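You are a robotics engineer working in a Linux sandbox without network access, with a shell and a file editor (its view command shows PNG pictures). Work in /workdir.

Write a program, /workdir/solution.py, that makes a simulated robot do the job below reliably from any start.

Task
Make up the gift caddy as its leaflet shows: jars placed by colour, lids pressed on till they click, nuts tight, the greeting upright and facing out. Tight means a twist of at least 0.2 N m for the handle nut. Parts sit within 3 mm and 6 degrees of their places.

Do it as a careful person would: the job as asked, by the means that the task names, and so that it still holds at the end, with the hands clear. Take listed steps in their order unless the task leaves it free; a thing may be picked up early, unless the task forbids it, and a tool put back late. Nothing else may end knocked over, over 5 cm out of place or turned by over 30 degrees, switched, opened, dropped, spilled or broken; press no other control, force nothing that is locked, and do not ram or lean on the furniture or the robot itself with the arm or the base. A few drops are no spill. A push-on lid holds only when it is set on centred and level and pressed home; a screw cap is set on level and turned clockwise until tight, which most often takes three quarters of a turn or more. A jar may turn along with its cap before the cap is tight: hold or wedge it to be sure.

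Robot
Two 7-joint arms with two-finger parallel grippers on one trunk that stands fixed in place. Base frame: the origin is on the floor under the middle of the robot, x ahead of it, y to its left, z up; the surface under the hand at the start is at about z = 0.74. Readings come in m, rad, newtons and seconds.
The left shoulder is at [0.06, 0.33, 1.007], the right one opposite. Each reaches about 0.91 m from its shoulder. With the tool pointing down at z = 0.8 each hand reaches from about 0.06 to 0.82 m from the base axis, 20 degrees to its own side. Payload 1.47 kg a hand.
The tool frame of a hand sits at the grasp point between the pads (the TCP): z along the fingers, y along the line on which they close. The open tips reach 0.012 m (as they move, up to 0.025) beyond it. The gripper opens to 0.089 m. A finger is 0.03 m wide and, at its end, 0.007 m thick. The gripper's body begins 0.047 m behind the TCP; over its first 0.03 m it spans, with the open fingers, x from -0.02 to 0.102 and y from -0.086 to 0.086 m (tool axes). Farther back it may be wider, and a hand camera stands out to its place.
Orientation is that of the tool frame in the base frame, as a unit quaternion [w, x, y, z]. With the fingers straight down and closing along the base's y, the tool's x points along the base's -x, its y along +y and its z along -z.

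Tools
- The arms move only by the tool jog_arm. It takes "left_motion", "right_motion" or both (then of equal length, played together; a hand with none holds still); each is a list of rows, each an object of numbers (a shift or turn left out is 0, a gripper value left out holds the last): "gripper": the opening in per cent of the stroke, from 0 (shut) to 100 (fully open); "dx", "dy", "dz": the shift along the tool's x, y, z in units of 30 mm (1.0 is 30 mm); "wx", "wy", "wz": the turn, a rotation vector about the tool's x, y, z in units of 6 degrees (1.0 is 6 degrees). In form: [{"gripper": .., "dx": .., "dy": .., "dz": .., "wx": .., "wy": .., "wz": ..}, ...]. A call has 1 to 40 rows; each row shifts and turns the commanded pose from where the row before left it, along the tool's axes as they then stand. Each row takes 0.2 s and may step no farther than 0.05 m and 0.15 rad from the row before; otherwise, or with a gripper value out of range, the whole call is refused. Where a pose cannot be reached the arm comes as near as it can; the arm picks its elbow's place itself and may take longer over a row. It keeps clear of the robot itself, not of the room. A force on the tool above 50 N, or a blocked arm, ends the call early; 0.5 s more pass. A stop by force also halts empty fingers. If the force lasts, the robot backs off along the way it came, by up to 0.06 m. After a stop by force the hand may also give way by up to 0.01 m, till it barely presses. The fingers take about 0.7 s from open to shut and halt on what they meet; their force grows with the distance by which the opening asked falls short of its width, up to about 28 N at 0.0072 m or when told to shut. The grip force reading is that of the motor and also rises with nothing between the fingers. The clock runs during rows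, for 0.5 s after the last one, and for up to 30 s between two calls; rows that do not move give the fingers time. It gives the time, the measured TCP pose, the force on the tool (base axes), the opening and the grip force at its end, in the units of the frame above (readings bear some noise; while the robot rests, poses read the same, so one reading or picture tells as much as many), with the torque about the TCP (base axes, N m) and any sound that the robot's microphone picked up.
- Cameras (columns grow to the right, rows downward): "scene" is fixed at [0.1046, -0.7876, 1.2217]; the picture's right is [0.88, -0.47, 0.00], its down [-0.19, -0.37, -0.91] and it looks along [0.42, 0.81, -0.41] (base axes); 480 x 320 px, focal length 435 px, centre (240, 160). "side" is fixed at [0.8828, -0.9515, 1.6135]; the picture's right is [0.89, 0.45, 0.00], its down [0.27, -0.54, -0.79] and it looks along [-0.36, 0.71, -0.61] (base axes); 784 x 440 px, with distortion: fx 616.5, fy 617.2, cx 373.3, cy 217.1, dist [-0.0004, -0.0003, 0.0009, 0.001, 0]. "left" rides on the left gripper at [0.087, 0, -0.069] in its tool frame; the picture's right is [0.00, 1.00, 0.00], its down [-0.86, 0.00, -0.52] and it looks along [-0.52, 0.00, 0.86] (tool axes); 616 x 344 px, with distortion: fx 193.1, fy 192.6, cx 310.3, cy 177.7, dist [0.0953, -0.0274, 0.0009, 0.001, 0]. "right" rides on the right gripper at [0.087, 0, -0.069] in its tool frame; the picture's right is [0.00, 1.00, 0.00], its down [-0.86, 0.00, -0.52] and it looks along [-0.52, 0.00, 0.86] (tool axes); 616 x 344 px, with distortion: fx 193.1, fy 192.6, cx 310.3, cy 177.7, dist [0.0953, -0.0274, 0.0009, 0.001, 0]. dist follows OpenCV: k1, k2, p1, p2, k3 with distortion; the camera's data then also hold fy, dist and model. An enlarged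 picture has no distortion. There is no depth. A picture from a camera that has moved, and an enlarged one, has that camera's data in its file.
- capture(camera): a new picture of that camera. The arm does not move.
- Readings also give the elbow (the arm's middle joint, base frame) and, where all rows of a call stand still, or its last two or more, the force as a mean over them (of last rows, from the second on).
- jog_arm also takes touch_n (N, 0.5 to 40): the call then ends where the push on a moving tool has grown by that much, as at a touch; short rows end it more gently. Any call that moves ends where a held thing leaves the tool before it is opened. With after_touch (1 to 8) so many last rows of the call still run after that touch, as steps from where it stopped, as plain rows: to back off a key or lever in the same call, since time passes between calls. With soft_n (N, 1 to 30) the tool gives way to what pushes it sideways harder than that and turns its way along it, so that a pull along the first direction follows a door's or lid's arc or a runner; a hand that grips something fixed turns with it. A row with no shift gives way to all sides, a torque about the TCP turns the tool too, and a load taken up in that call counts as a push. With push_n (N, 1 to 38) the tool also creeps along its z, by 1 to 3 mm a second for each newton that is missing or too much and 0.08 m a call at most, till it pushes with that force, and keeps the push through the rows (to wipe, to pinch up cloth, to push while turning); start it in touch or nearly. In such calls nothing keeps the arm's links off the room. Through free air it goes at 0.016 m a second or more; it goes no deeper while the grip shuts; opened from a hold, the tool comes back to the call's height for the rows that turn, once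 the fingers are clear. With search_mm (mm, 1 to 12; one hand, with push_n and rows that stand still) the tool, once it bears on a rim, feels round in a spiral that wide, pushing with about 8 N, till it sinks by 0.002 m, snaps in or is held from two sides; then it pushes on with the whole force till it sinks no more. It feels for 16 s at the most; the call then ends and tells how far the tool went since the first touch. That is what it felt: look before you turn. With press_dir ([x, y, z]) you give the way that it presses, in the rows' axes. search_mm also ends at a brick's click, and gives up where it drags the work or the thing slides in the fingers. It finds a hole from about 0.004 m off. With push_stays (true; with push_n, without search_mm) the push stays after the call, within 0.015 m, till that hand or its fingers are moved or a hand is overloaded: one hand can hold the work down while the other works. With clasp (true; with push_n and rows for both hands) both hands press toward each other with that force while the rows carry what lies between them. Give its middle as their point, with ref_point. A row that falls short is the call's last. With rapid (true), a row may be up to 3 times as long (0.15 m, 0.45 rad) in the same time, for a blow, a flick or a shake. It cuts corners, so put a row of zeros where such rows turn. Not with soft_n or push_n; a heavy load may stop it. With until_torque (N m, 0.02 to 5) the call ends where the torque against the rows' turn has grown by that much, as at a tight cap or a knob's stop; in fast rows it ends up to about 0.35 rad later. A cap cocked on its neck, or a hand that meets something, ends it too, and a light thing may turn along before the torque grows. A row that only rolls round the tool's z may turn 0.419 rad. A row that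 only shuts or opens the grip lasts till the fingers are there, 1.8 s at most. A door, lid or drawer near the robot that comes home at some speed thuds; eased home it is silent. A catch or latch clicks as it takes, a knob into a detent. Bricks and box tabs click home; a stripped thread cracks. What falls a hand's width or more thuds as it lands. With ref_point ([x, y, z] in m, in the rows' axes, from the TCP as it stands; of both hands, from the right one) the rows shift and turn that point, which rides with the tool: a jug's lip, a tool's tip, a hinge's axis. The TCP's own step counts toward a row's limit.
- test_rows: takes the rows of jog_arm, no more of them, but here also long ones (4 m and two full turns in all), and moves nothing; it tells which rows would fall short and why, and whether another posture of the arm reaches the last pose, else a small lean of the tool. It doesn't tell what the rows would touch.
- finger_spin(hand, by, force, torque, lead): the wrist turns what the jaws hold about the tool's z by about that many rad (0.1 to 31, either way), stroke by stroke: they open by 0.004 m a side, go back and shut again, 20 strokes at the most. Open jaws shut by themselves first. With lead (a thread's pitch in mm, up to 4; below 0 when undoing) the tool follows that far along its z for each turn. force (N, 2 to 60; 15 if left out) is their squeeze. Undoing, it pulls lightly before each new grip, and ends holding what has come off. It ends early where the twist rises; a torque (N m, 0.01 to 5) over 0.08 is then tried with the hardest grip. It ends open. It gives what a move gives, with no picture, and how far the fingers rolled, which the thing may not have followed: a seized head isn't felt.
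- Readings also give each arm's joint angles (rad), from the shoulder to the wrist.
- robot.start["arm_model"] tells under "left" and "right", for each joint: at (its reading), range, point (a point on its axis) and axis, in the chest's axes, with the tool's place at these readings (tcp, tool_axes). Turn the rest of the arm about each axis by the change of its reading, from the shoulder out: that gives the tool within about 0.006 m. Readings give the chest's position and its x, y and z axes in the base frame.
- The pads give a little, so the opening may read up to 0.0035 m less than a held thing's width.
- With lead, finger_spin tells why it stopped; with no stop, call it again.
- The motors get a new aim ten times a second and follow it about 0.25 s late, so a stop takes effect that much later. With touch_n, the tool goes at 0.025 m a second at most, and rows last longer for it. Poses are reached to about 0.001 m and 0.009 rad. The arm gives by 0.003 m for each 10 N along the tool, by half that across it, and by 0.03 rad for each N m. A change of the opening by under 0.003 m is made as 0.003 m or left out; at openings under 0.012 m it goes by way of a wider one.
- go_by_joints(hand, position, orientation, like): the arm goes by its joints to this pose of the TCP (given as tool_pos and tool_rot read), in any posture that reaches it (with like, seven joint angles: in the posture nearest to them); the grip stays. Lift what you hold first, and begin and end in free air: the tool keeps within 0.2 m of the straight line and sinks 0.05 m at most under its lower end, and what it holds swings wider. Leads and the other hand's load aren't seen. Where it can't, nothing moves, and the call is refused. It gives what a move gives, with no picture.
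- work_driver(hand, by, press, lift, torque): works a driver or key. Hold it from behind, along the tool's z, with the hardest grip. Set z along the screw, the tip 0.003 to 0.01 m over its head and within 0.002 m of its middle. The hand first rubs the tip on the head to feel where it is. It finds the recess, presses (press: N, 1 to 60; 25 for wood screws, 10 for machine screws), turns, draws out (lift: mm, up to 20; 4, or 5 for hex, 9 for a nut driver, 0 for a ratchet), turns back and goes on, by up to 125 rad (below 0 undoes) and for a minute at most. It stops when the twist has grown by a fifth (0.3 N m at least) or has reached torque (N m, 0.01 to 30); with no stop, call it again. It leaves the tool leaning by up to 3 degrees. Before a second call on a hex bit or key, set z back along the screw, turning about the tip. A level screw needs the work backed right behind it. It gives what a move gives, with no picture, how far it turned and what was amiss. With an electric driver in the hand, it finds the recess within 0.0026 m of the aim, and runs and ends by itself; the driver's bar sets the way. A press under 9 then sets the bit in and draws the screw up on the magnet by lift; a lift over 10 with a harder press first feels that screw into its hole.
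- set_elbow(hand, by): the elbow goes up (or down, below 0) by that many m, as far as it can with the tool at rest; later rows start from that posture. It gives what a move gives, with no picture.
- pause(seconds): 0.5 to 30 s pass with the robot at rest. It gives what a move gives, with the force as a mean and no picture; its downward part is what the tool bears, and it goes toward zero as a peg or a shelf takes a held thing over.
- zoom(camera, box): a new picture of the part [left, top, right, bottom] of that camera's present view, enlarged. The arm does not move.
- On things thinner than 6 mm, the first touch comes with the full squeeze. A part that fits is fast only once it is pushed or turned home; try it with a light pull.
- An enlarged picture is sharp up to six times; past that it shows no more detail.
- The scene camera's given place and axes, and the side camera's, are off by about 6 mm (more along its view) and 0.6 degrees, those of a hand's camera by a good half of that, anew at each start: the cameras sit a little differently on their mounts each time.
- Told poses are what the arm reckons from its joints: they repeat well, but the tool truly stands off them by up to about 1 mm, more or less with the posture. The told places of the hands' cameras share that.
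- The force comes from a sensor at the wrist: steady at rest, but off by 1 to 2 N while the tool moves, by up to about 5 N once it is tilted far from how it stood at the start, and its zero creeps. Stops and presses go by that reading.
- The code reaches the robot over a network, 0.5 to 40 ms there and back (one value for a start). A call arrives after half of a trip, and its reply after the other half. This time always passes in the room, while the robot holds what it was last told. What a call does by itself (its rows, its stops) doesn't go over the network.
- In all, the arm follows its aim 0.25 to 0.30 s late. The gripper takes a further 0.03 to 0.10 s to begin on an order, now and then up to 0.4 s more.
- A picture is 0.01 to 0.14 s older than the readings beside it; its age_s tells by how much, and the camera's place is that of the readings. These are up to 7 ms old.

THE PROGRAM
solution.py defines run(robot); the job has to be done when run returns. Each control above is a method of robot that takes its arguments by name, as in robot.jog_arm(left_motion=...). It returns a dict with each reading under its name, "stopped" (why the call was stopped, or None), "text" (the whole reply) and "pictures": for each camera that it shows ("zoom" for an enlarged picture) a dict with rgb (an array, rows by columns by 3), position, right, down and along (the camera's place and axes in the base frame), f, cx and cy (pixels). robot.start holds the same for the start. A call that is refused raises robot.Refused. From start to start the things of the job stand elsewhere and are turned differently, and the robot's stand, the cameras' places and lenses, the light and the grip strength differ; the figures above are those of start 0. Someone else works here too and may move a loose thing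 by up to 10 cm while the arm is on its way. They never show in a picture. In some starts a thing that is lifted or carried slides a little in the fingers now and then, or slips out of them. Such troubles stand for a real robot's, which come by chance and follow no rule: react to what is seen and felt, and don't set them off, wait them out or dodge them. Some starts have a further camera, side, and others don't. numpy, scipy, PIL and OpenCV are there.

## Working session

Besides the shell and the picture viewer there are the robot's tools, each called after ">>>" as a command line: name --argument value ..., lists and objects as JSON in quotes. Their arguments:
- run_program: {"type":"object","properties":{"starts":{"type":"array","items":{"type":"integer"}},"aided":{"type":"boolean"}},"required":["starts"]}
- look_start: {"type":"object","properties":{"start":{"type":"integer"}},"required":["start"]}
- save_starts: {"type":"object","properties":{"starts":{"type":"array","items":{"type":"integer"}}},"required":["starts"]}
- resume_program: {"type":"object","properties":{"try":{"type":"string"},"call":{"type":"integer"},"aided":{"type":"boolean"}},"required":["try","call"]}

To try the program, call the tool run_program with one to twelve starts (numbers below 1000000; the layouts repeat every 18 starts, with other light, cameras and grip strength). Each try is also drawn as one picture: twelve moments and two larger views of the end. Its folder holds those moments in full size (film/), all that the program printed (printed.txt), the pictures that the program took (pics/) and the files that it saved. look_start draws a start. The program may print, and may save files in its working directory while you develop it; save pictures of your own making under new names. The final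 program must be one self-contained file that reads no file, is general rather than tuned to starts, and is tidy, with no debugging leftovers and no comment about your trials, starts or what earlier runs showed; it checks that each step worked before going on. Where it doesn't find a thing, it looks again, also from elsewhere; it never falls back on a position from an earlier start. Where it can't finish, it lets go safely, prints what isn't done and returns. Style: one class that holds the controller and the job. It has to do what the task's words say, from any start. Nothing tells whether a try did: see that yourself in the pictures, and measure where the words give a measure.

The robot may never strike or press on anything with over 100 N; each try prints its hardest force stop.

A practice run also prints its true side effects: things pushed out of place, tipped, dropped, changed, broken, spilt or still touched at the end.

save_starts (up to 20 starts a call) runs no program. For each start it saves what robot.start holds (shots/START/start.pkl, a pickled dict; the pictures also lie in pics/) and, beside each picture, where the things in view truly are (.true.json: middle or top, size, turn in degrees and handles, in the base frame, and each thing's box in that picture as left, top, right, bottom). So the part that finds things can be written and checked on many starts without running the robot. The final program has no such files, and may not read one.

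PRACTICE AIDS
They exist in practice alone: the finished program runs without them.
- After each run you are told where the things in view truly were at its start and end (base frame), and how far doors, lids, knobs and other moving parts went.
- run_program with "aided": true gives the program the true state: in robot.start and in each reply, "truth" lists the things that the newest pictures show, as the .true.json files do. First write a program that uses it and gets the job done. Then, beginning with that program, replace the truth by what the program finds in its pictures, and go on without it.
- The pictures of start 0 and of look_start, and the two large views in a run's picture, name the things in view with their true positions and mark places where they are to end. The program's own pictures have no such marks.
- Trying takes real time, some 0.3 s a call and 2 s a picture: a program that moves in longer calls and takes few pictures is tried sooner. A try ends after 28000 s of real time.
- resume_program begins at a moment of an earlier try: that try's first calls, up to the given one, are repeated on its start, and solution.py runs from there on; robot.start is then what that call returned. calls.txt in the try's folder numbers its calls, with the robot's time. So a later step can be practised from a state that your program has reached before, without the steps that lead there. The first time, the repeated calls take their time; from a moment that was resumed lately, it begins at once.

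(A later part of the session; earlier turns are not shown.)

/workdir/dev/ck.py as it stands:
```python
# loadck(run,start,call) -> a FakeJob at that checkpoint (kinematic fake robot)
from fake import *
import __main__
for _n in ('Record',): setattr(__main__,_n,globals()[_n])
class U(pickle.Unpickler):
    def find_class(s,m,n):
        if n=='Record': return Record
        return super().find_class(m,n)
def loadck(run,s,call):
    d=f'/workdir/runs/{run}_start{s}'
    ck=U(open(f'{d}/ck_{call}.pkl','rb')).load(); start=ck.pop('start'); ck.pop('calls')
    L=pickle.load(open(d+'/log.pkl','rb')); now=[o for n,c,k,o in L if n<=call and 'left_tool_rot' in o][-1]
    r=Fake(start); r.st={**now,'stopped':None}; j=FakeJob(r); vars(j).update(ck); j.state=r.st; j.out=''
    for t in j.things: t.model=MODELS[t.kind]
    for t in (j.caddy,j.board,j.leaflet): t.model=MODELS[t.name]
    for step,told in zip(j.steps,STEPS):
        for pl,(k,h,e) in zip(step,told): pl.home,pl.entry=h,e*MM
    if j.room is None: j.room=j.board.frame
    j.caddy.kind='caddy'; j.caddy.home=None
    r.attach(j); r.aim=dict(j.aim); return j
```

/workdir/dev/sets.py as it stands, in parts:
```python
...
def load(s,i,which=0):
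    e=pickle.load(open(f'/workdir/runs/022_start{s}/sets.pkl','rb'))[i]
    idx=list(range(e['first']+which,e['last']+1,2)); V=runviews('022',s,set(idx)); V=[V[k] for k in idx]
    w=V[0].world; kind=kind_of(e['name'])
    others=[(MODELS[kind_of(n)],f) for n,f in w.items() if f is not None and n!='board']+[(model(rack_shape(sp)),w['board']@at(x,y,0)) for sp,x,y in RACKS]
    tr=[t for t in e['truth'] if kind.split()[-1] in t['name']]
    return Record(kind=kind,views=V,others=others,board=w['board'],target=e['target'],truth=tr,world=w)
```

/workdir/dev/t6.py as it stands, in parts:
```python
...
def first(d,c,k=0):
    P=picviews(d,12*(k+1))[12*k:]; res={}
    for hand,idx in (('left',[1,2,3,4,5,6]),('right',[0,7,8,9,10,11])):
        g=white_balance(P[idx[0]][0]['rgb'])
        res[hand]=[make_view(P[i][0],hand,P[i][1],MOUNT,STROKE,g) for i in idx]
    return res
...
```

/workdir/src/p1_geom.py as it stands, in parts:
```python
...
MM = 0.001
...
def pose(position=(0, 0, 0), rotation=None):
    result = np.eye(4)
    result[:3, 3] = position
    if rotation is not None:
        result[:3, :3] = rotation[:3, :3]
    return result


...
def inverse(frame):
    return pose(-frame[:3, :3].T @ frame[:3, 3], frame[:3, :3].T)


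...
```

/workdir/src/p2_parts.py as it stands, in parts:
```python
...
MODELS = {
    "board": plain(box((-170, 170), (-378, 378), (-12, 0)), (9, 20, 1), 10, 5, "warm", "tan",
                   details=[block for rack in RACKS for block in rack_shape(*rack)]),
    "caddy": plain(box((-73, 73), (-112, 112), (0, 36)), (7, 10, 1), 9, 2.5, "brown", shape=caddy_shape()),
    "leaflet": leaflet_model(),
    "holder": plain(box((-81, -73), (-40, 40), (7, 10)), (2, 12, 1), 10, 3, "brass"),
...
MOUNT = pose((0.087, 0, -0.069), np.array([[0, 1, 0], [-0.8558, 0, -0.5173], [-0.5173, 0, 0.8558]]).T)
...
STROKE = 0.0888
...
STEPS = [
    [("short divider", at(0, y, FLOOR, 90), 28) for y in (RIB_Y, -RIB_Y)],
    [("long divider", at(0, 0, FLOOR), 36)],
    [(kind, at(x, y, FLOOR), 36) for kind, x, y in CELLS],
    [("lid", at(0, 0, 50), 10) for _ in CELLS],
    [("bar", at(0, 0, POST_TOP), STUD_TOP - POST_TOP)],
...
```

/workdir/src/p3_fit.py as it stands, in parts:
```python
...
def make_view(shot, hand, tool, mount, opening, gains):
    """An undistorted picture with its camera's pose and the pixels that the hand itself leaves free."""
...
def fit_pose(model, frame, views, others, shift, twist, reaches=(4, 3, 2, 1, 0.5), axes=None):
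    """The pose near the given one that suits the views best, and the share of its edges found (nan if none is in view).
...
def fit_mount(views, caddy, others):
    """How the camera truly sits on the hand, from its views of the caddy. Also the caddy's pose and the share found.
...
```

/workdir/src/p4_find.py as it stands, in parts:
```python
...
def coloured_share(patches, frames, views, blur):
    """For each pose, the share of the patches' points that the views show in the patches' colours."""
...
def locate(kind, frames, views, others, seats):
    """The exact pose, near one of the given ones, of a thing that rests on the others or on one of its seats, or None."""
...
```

View /workdir/dev/a.png

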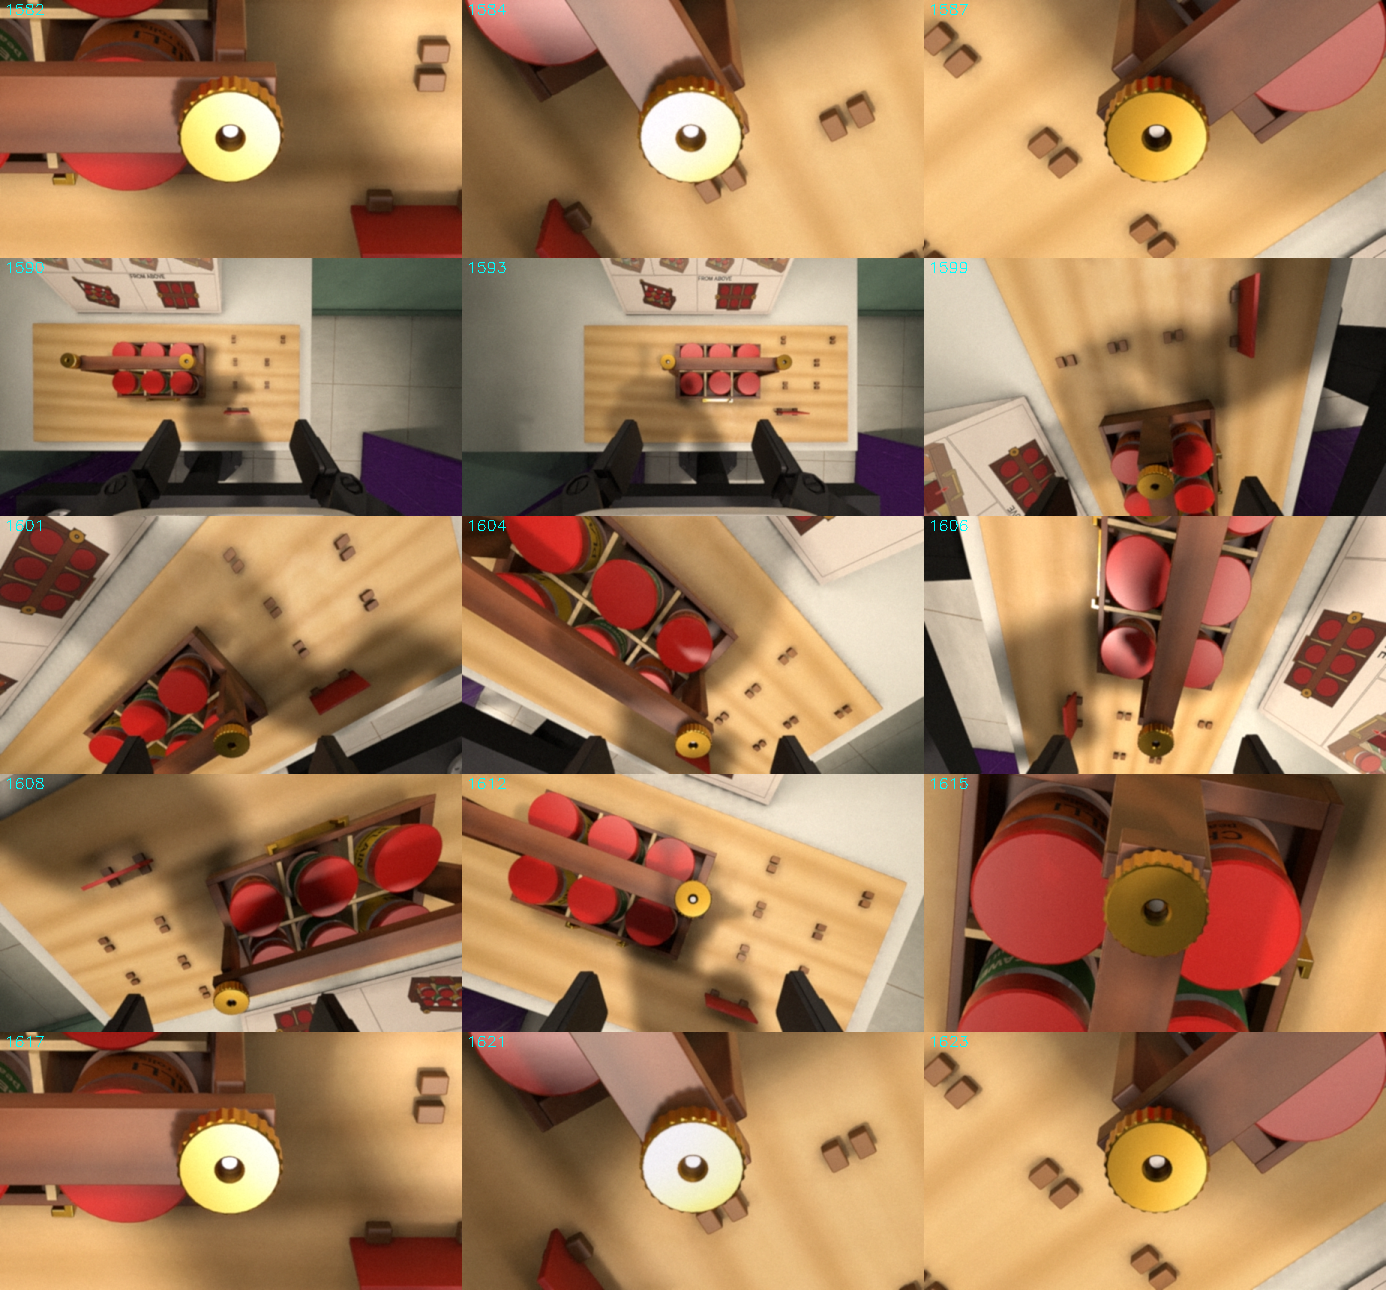

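```bash
cd /workdir/dev; cat > s162.py <<'E'
from ck import *
from t6 import picviews,first
import builtins,off; P=builtins.print
d='/workdir/runs/043_start162'
def mk(ns,m,g,hand='right'):
    views=[]
    for n in ns:
        s=json.load(open(f'{d}/pics/{n}_zoom.json')); s['rgb']=cv2.imread(f'{d}/pics/{n}_zoom.png')[...,::-1].copy()
        cam=pose(np.array(s['position']),Rotation.from_matrix(np.array([s['right'],s['down'],s['along']]).T).as_matrix())
        views.append(make_view(s,hand,cam@inverse(MOUNT),m,STROKE,g))
    return views
V=first(d,None); m,fr,f=fit_mount(V['right'],pose((.525,.02,.752)),[]); g=V['right'][0].gains
others=[(MODELS['caddy'],fr)]+[(MODELS[k],fr@h) for st in (STEPS[0],STEPS[1],STEPS[2],STEPS[4]) for k,h,e in st]
seat=fr@STEPS[5][1][1]; P(seat[:3,3],g)
import ck
for ns in ((1615,1617,1621,1623),(1580,1582,1584,1587),(1599,1601,1604,1606,1608,1612)):
    sv=mk(ns,m,g); off.print=lambda *a,**k:P(*a)
    locate.__globals__['print']=P
    r=locate('nut',[seat],sv,others,[seat]); P(r is not None)
    fit,f=fit_pose(MODELS['nut'],seat,sv,others,(3,3,3),(4,4,4),(1.5,1,.5,.5))
    P([round(float(coloured_share(MODELS['nut'].painted,np.array([fit]),[v],MM)[0]),2) for v in sv])
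E
python3 s162.py 2>&1 | cut -c1-200; grep -n "def coloured_share" -A24 ../src/p4_find.py | cut -d- -f2-; grep -n "def colour_map" -A28 ../src/p4_find.py | cut -d- -f2-; grep -n "^COLOURS" -A14 ../src/*.py | cut -d- -f3-
```

```text
[ 0.52492339 -0.08947622  0.88835623] [0.92243195 0.98181814 1.1197916 ]
  LOC nut 0.68 0.46 4.8 680 [525.6 -88.3 895.6] 3 False
  LOC nut 0.49 0.44 4.8 930 [525.4 -88.5 899.5] 177 False
False
[0.9, 0.02, 0.02, 0.81]
  LOC nut 0.66 0.45 5.0 678 [525.8 -88.4 895.9] 4 False
  LOC nut 0.49 0.44 5.0 930 [525.5 -88.6 899.8] 177 False
False
[0.9, 0.02, 0.02, 0.79]
  LOC nut 0.77 0.86 0.0 957 [525.9 -88.9 896.3] 2 False
  LOC nut 0.57 0.78 4.6 1327 [525.6 -88.9 900.3] 178 False
True
[0.81, 0.82, 0.8, 0.79, 0.77, 0.93]
38:def coloured_share(patches, frames, views, blur):
    """For each pose, the share of the patches' points that the views show in the patches' colours."""
    hits, seen = np.zeros((2, len(frames)))
    for view, (colour, rows) in product(views, patches):
        change = (inverse(view.camera) @ frames).astype(np.float32)
        points, normals = (rows[:, i:i + 3] @ change[:, :3, :3].transpose(0, 2, 1) for i in (0, 3))
        points += change[:, None, :3, 3]
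        pixels = project(view, points)
        weight = np.clip(-(normals * unit(points)).sum(2) - 0.15, 0, 1) * shown(view, pixels, 1) * (points[..., 2] > 0.02)
        width = np.clip(round(blur * view.f / np.linalg.norm(change[:, :3, 3], axis=1).mean()), 1, 12)
        hits += (weight * sample(tint(view, colour, int(width)), pixels)).sum(1)
        seen += weight.sum(1)
    return hits / (seen + 0.02 * sum(len(rows) for _, rows in patches) + 1e-6)


def agreement(model, frames, views, blur=MM):
    """For each pose, how much more the views show the model's colours on it than beside it (up to 1)."""
    frames = np.asarray(frames)
    return coloured_share(model.painted, frames, views, blur) - 0.7 * coloured_share(model.beside, frames, views, blur)


def presence(model, views, places):
    """For each place, how much of the model's colours the views show round it (up to 1)."""
    hits, seen = np.zeros((2, len(places)))
    for view in views:
../src/p2_parts.py:173:COLOURS = {
    "warm": [(-30, 65, 0.2, 1)],
    "tan": [(25, 42, 0.22, 0.6)],
    "brown": [(-20, 23, 0.12, 0.62), (8, 25, 0.62, 1)],
    "red": [(-30, 7, 0.3, 1), (-45, -2, 0.08, 0.3)],
    "brass": [(35, 64, 0.55, 1)],
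    "yellow": [(36, 50, 0.68, 1)],
    "orange": [(14, 27, 0.76, 1)],
    "green": [(75, 150, 0.28, 1)],
    "yellow rolls": [(24, 35, 0.55, 1)],
    "orange rolls": [(10, 23, 0.55, 1)],
    "green rolls": [(41, 66, 0.36, 0.75)],
}

# The hand camera as it is told to sit in the tool's frame, and a tool that points straight down.
```

```bash
cd /workdir && cmp solution.py old/solution_043.py && echo same && wc -l solution.py && ls runs | tail -15 && ls runs/043_start179 runs/043_start179/film && cat dev/build.sh && grep -n "coloured" src/*.py
```

```text
same
2591 solution.py
040_start159
040_start161
042_start147
043_start162
043_start163
043_start165
043_start166
043_start167
043_start169
043_start172
043_start173
043_start175
043_start176
043_start178
043_start179
runs/043_start179:
calls.txt
film
film.png
pics
printed.txt
solution.py

runs/043_start179/film:
00_0s.png
01_49s.png
02_108s.png
03_238s.png
04_380s.png
05_586s.png
06_812s.png
07_1025s.png
08_1260s.png
09_1729s.png
10_2137s.png
11_2553s.png
#!/bin/bash
# build.sh [devfile...] : solution.py = src/p*.py (+ dev tails); without tails the "# DEV" lines are stripped
cd /workdir
if [ $# = 0 ]; then cat src/p*.py | grep -v '# DEV' > solution.py; else cat src/p*.py > solution.py; fi
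for f in "$@"; do cat dev/$f >> solution.py; done; python3 -m py_compile solution.py && rm -rf __pycache__
src/p4_find.py:38:def coloured_share(patches, frames, views, blur):
src/p4_find.py:56:    return coloured_share(model.painted, frames, views, blur) - 0.7 * coloured_share(model.beside, frames, views, blur)
src/p4_find.py:452:        coloured = coloured_share(model.painted, frame @ np.array(likenesses(kind)), views, MM).max() if model.painted else 1
src/p4_find.py:455:        if found > 0.6 and coloured > 0.5 \
src/p4_find.py:459:        print("  LOC", kind, round(found, 2), round(coloured, 2), round(afloat * 1000, 1), count, (carry(frame, model.middle) * 1000).round(1), round(lean(frame)), level is frame)  # DEV
src/p4_find.py:460:        if found > 0.5 and coloured > 0.2 and afloat < 0.006 and apart > 0.4 * model.half.min() - MM:
src/p6_look.py:99:            front, back = (coloured_share(MODELS["holder"].painted, np.array([frame @ spin(2, yaw)]), views, MM)[0]
```

```bash
cd /workdir && cat dev/s162.py
```

```text
from ck import *
from t6 import picviews,first
import builtins,off; P=builtins.print
d='/workdir/runs/043_start162'
def mk(ns,m,g,hand='right'):
    views=[]
    for n in ns:
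        s=json.load(open(f'{d}/pics/{n}_zoom.json')); s['rgb']=cv2.imread(f'{d}/pics/{n}_zoom.png')[...,::-1].copy()
        cam=pose(np.array(s['position']),Rotation.from_matrix(np.array([s['right'],s['down'],s['along']]).T).as_matrix())
        views.append(make_view(s,hand,cam@inverse(MOUNT),m,STROKE,g))
    return views
V=first(d,None); m,fr,f=fit_mount(V['right'],pose((.525,.02,.752)),[]); g=V['right'][0].gains
others=[(MODELS['caddy'],fr)]+[(MODELS[k],fr@h) for st in (STEPS[0],STEPS[1],STEPS[2],STEPS[4]) for k,h,e in st]
seat=fr@STEPS[5][1][1]; P(seat[:3,3],g)
import ck
for ns in ((1615,1617,1621,1623),(1580,1582,1584,1587),(1599,1601,1604,1606,1608,1612)):
    sv=mk(ns,m,g); off.print=lambda *a,**k:P(*a)
    locate.__globals__['print']=P
    r=locate('nut',[seat],sv,others,[seat]); P(r is not None)
    fit,f=fit_pose(MODELS['nut'],seat,sv,others,(3,3,3),(4,4,4),(1.5,1,.5,.5))
    P([round(float(coloured_share(MODELS['nut'].painted,np.array([fit]),[v],MM)[0]),2) for v in sv])
```

View /workdir/runs/043_start179/film.png

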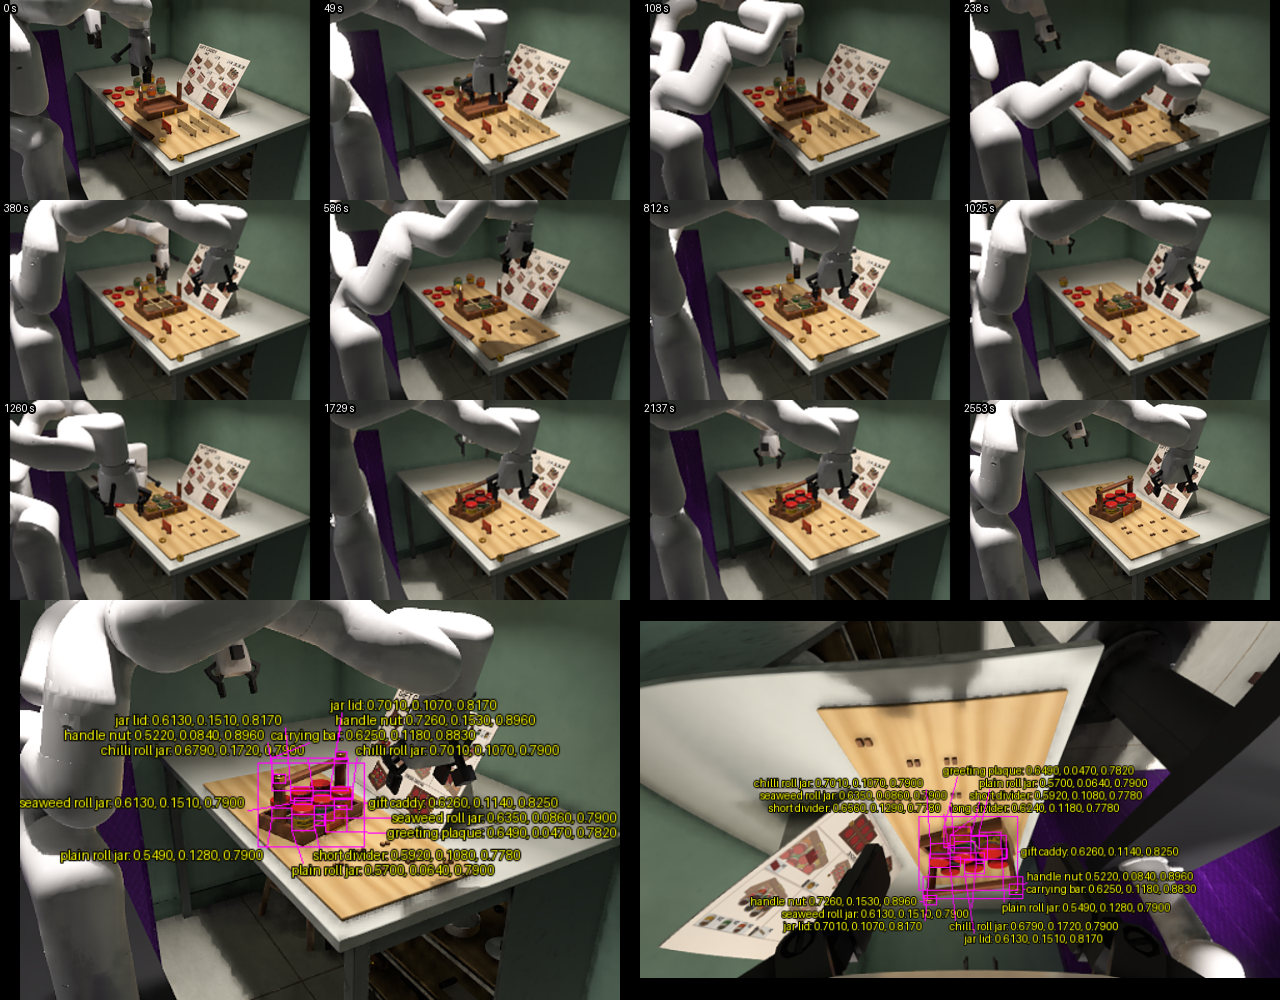

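```bash
cd /workdir && sed -n 425,475p src/p4_find.py && grep -n "def study" -A75 src/p6_look.py
```

```text
    """The pose with a slight lean taken out and set down on what lies just under it, or None if it leans more."""
    model, up = MODELS[kind], frame[2, :3]
    slight = np.abs(up) < 0.16
    if kind in ROUND:
        slight[:2] = np.hypot(*up[:2]) < 0.16
    if slight.sum() < (1 if kind in ROUND else 2):
        return None
    middle = carry(frame, model.middle)
    frame = pose(middle) @ inverse(aimed(frame[:3, :3] @ (up * ~slight))) @ pose(-middle) @ frame
    frame = lifted(frame, 0.003)
    drop = gap(model, frame, others, 0.007)
    return lifted(frame, -drop) if 0 < drop < 0.006 else None


def locate(kind, frames, views, others, seats):
    """The exact pose, near one of the given ones, of a thing that rests on the others or on one of its seats, or None."""
    model, offers = MODELS[kind], []
    bulks = [model, Record(**{**vars(model), "shape": []})] if kind == "lid" else [model]  # A lid is hollow.
    rough = [fit_pose(model, frame @ turned, views, others, (4, 4, 4), (6, 6, 6), (4, 3, 2))[0]
             for frame, turned in product(frames, [pose()] if kind in PRINT else likenesses(kind))]
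    slid = [(frame, ends_matched(model, frame, views, others)) for frame in rough if kind not in ROUND]
    for frame in rough + [after for before, after in slid if np.abs(after - before).max() > 1.5 * MM]:
        frame, found = fit_pose(model, frame, views, others, (3, 3, 3), (4, 4, 4), (1.5, 1, 0.5, 0.5))
        level = levelled(kind, frame, others)
        if level is not None:
            level, share = fit_pose(model, level, views, others, (2, 2, 0.01), (0.01, 0.01, 3), (2, 1, 0.5, 0.5))
            frame, found = (level, share) if share > found - 0.13 else (frame, found)
        coloured = coloured_share(model.painted, frame @ np.array(likenesses(kind)), views, MM).max() if model.painted else 1
        afloat = min(abs(gap(body, frame, others, 0.008)) for body in bulks)
        apart = min(distance_to(other.shape, carry(inverse(place) @ frame, model.middle)) for other, place in others)
        if found > 0.6 and coloured > 0.5 \
                and any(np.all(np.array(misplacement(kind, frame, seat)) < (0.004, 0.009)) for seat in seats):
            afloat, apart = 0.0, np.inf
        count = sum(len(visible_edges(model, frame, view, others)[0]) for view in views)
        print("  LOC", kind, round(found, 2), round(coloured, 2), round(afloat * 1000, 1), count, (carry(frame, model.middle) * 1000).round(1), round(lean(frame)), level is frame)  # DEV
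        if found > 0.5 and coloured > 0.2 and afloat < 0.006 and apart > 0.4 * model.half.min() - MM:
            offers.append(((found - 0.45 - 30 * max(afloat - MM, 0)) * count, frame))
    frame = max(offers, key=lambda offer: offer[0])[1] if offers else None
    printed = offers and kind in PRINT and (kind not in JARS or 45 < lean(frame) < 135)
    return right_way(kind, frame, views, others) if printed else frame

210:    def study(self, thing):
211-        """Measure a thing closely from several sides. One that was askew may have settled otherwise."""
212-        middle = self.middle(thing)
213-        views = self.look_round(self.free_hand(middle), middle, thing.model.half.max(), 0.24, (0.05, 0.35, 0.65, 0.95))
214-        if thing.kind == "plaque":
215-            views += self.look_at_face(thing, -1) or self.look_at_face(thing, 1)
216-        frames, others = [thing.frame], self.obstacles(thing) + self.supports()
217-        if askew(thing.frame):
218-            frames += guesses(thing.kind, views, middle, thing.model.half.max() + 0.03, others, self.board.frame)
219-        frame = locate(thing.kind, frames, views, others, self.seats(thing))
220-        print("STUDY", thing.name, frame is not None and show(frame, thing.frame))  # DEV
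221-        if frame is None:
222-            self.lose(thing)
223-            raise RuntimeError(f"the {thing.kind} is not where it was")
224-        points = carry(frame, thing.model.hull)
225-        sunk = min(distance_to(other.shape, carry(inverse(place), points)).min() for other, place in self.supports())
226-        thing.frame, thing.studied = lifted(frame, -min(sunk, 0)), True
227-
228-    def track(self, anchor, views, others=()):
229-        """Measure the caddy or a rack once more. Returns whether it is where it was believed to be."""
230-        level = pose(np.r_[anchor.frame[:2, 3], BOARD_TOP]) @ spin(2, heading(anchor.frame))
231-        frame, found = fit_pose(anchor.model, level, views, self.obstacles(anchor) + list(others), (3, 3, 0.5), (0.05, 0.05, 1),
232-                                (4, 3, 2, 1, 0.5, 0.3))
233-        print("TRACK", round(found, 2), show(frame, anchor.frame), end=" ")  # DEV
234-        there = found > (0.55 if np.linalg.norm((frame - anchor.frame)[:2, 3]) < 1.5 * MM else 0.68)
235-        if there:
236-            anchor.frame = frame
237-            self.place_caddy(self.caddy.frame)
238-        return there
239-
240-    def track_caddy(self, views, others=()):
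241-        if not self.track(self.caddy, views, others):
242-            raise RuntimeError("the caddy is not where it was")
243-
244-    def confirm(self, thing, views, others=(), height=0.01, tilt=0.01):
245-        """Measure a resting thing once more. Returns whether it is where it was believed to be."""
246-        frame, found = fit_pose(thing.model, thing.frame, views, self.obstacles(thing) + list(others), (4, 4, height),
247-                                (tilt, tilt, 0.01 if thing.kind in ROUND and abs(thing.frame[2, 2]) > 0.99 else 3),
248-                                (4, 3, 2, 1, 0.5, 0.3))
249-        print("CONFIRM", thing.name, round(found, 2), show(frame, thing.frame))  # DEV
250-        if found > 0.5:
251-            thing.frame = frame
252-            if thing.home is not None:
253-                thing.home = inverse(self.caddy.frame) @ frame
254-        return found > 0.5
255-
256-    def watch(self, hand, points, anchor):
257-        """The other hand's picture of the points, set right by a second one of the anchor."""
258-        view = self.picture(OTHER[hand], points, 0.02)
259-        if anchor is not self.board:
260-            whole = self.picture_of(OTHER[hand], anchor, 0.02)
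261-            found = align(whole, anchor.model, anchor.frame, self.obstacles(anchor) + self.bodies(hand, self.tool(hand)))
262-            print("ALIGN", round(found, 2), show(whole.camera, view.camera)[-14:], end=" ")  # DEV
263-            if found < 0.48 and anchor is self.caddy:
264-                raise RuntimeError("the caddy is not where it was")
265-            view.camera = whole.camera
266-        return view
267-
268-    def measure_load(self, hand, views):
269-        """Measure how the thing lies in the hand, from the hand's own view and others. Returns whether it has slid."""
270-        thing, tool = self.held[hand], views[0].tool
271-        others = self.obstacles() + [(hand_at(self.opening(each)), self.tool(each)) for each in HANDS]
272-        in_hand, found = fit_load(thing.model, tool, thing.in_hand, views, others)
273-        print("HELD", round(found, 2), show(in_hand, thing.in_hand), end=" ")  # DEV
274-        if found > 0.33:
275-            thing.in_hand = in_hand
276-            if thing.kind == "plaque":
277-                thing.in_hand = inverse(tool) @ right_way("plaque", tool @ in_hand, views, others, least=5)
278-        slid = max(misplacement(thing.kind, thing.in_hand, inverse(thing.grasp.frame))) > (2.5 + 1.5 * thing.slides) * MM
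279-        if slid:
280-            thing.slides += 1
281-            thing.grasp = Record(frame=inverse(thing.in_hand), width=thing.grasp.width, cost=0.0)
282-        else:
283-            thing.in_hand = blend(thing.in_hand, inverse(thing.grasp.frame), 0.5)
284-        return slid
285-
```

```bash
cd /workdir && for d in runs/043_start*; do echo $d $(ls $d/pics/*.png | wc -l) $(ls $d/pics/*.png | sort -V | tail -3 | xargs -n1 basename) "| $(tail -1 $d/printed.txt | cut -c1-120)"; done; grep -n "def run" -B3 -A60 src/p9*.py | sed -n 1,170p
```

```text
runs/043_start162 500 1617_zoom.png 1621_zoom.png 1623_zoom.png | Not in place: 1 x nut, 1 x plaque
runs/043_start163 282 981_zoom.png 983_zoom.png 990_zoom.png | Not in place: nothing
runs/043_start165 320 1064_zoom.png 1066_zoom.png 1077_zoom.png | Not in place: nothing
runs/043_start166 292 1022_zoom.png 1025_zoom.png 1035_zoom.png | Not in place: nothing
runs/043_start167 350 1189_zoom.png 1191_zoom.png 1197_zoom.png | Not in place: nothing
runs/043_start169 292 961_zoom.png 963_zoom.png 973_zoom.png | Not in place: nothing
runs/043_start172 284 984_zoom.png 986_zoom.png 998_zoom.png | Not in place: nothing
runs/043_start173 308 1055_zoom.png 1057_zoom.png 1068_zoom.png | Not in place: nothing
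runs/043_start175 302 1051_zoom.png 1053_zoom.png 1066_zoom.png | Not in place: nothing
runs/043_start176 318 1031_zoom.png 1033_zoom.png 1044_zoom.png | Not in place: nothing
runs/043_start178 290 972_zoom.png 975_zoom.png 987_zoom.png | Not in place: nothing
runs/043_start179 425 1377_zoom.png 1379_zoom.png 1385_zoom.png | Not in place: nothing
1-
2-
3:def run(robot):
4-    CaddyJob(robot).work()
```

```bash
cd /workdir && python3 - <<'E'
import glob,cv2,numpy as np,re
tiles=[]
for d in sorted(glob.glob('runs/043_start*')):
    fs=sorted(glob.glob(d+'/pics/*.png'),key=lambda f:int(re.findall(r'(\d+)_\w+\.png',f)[0]))
    im=cv2.imread(fs[-1]); h,w=im.shape[:2]
    s=min(400/w,300/h); im=cv2.resize(im,(int(w*s),int(h*s)),interpolation=cv2.INTER_AREA)
    t=np.zeros((300,400,3),np.uint8); t[:im.shape[0],:im.shape[1]]=im
    cv2.putText(t,d[-3:],(5,20),0,0.7,(0,255,255),2); tiles.append(t)
cv2.imwrite('dev/ends043.png',np.vstack([np.hstack(tiles[i:i+4]) for i in (0,4,8)]))
E
```

```text
(no output)
```

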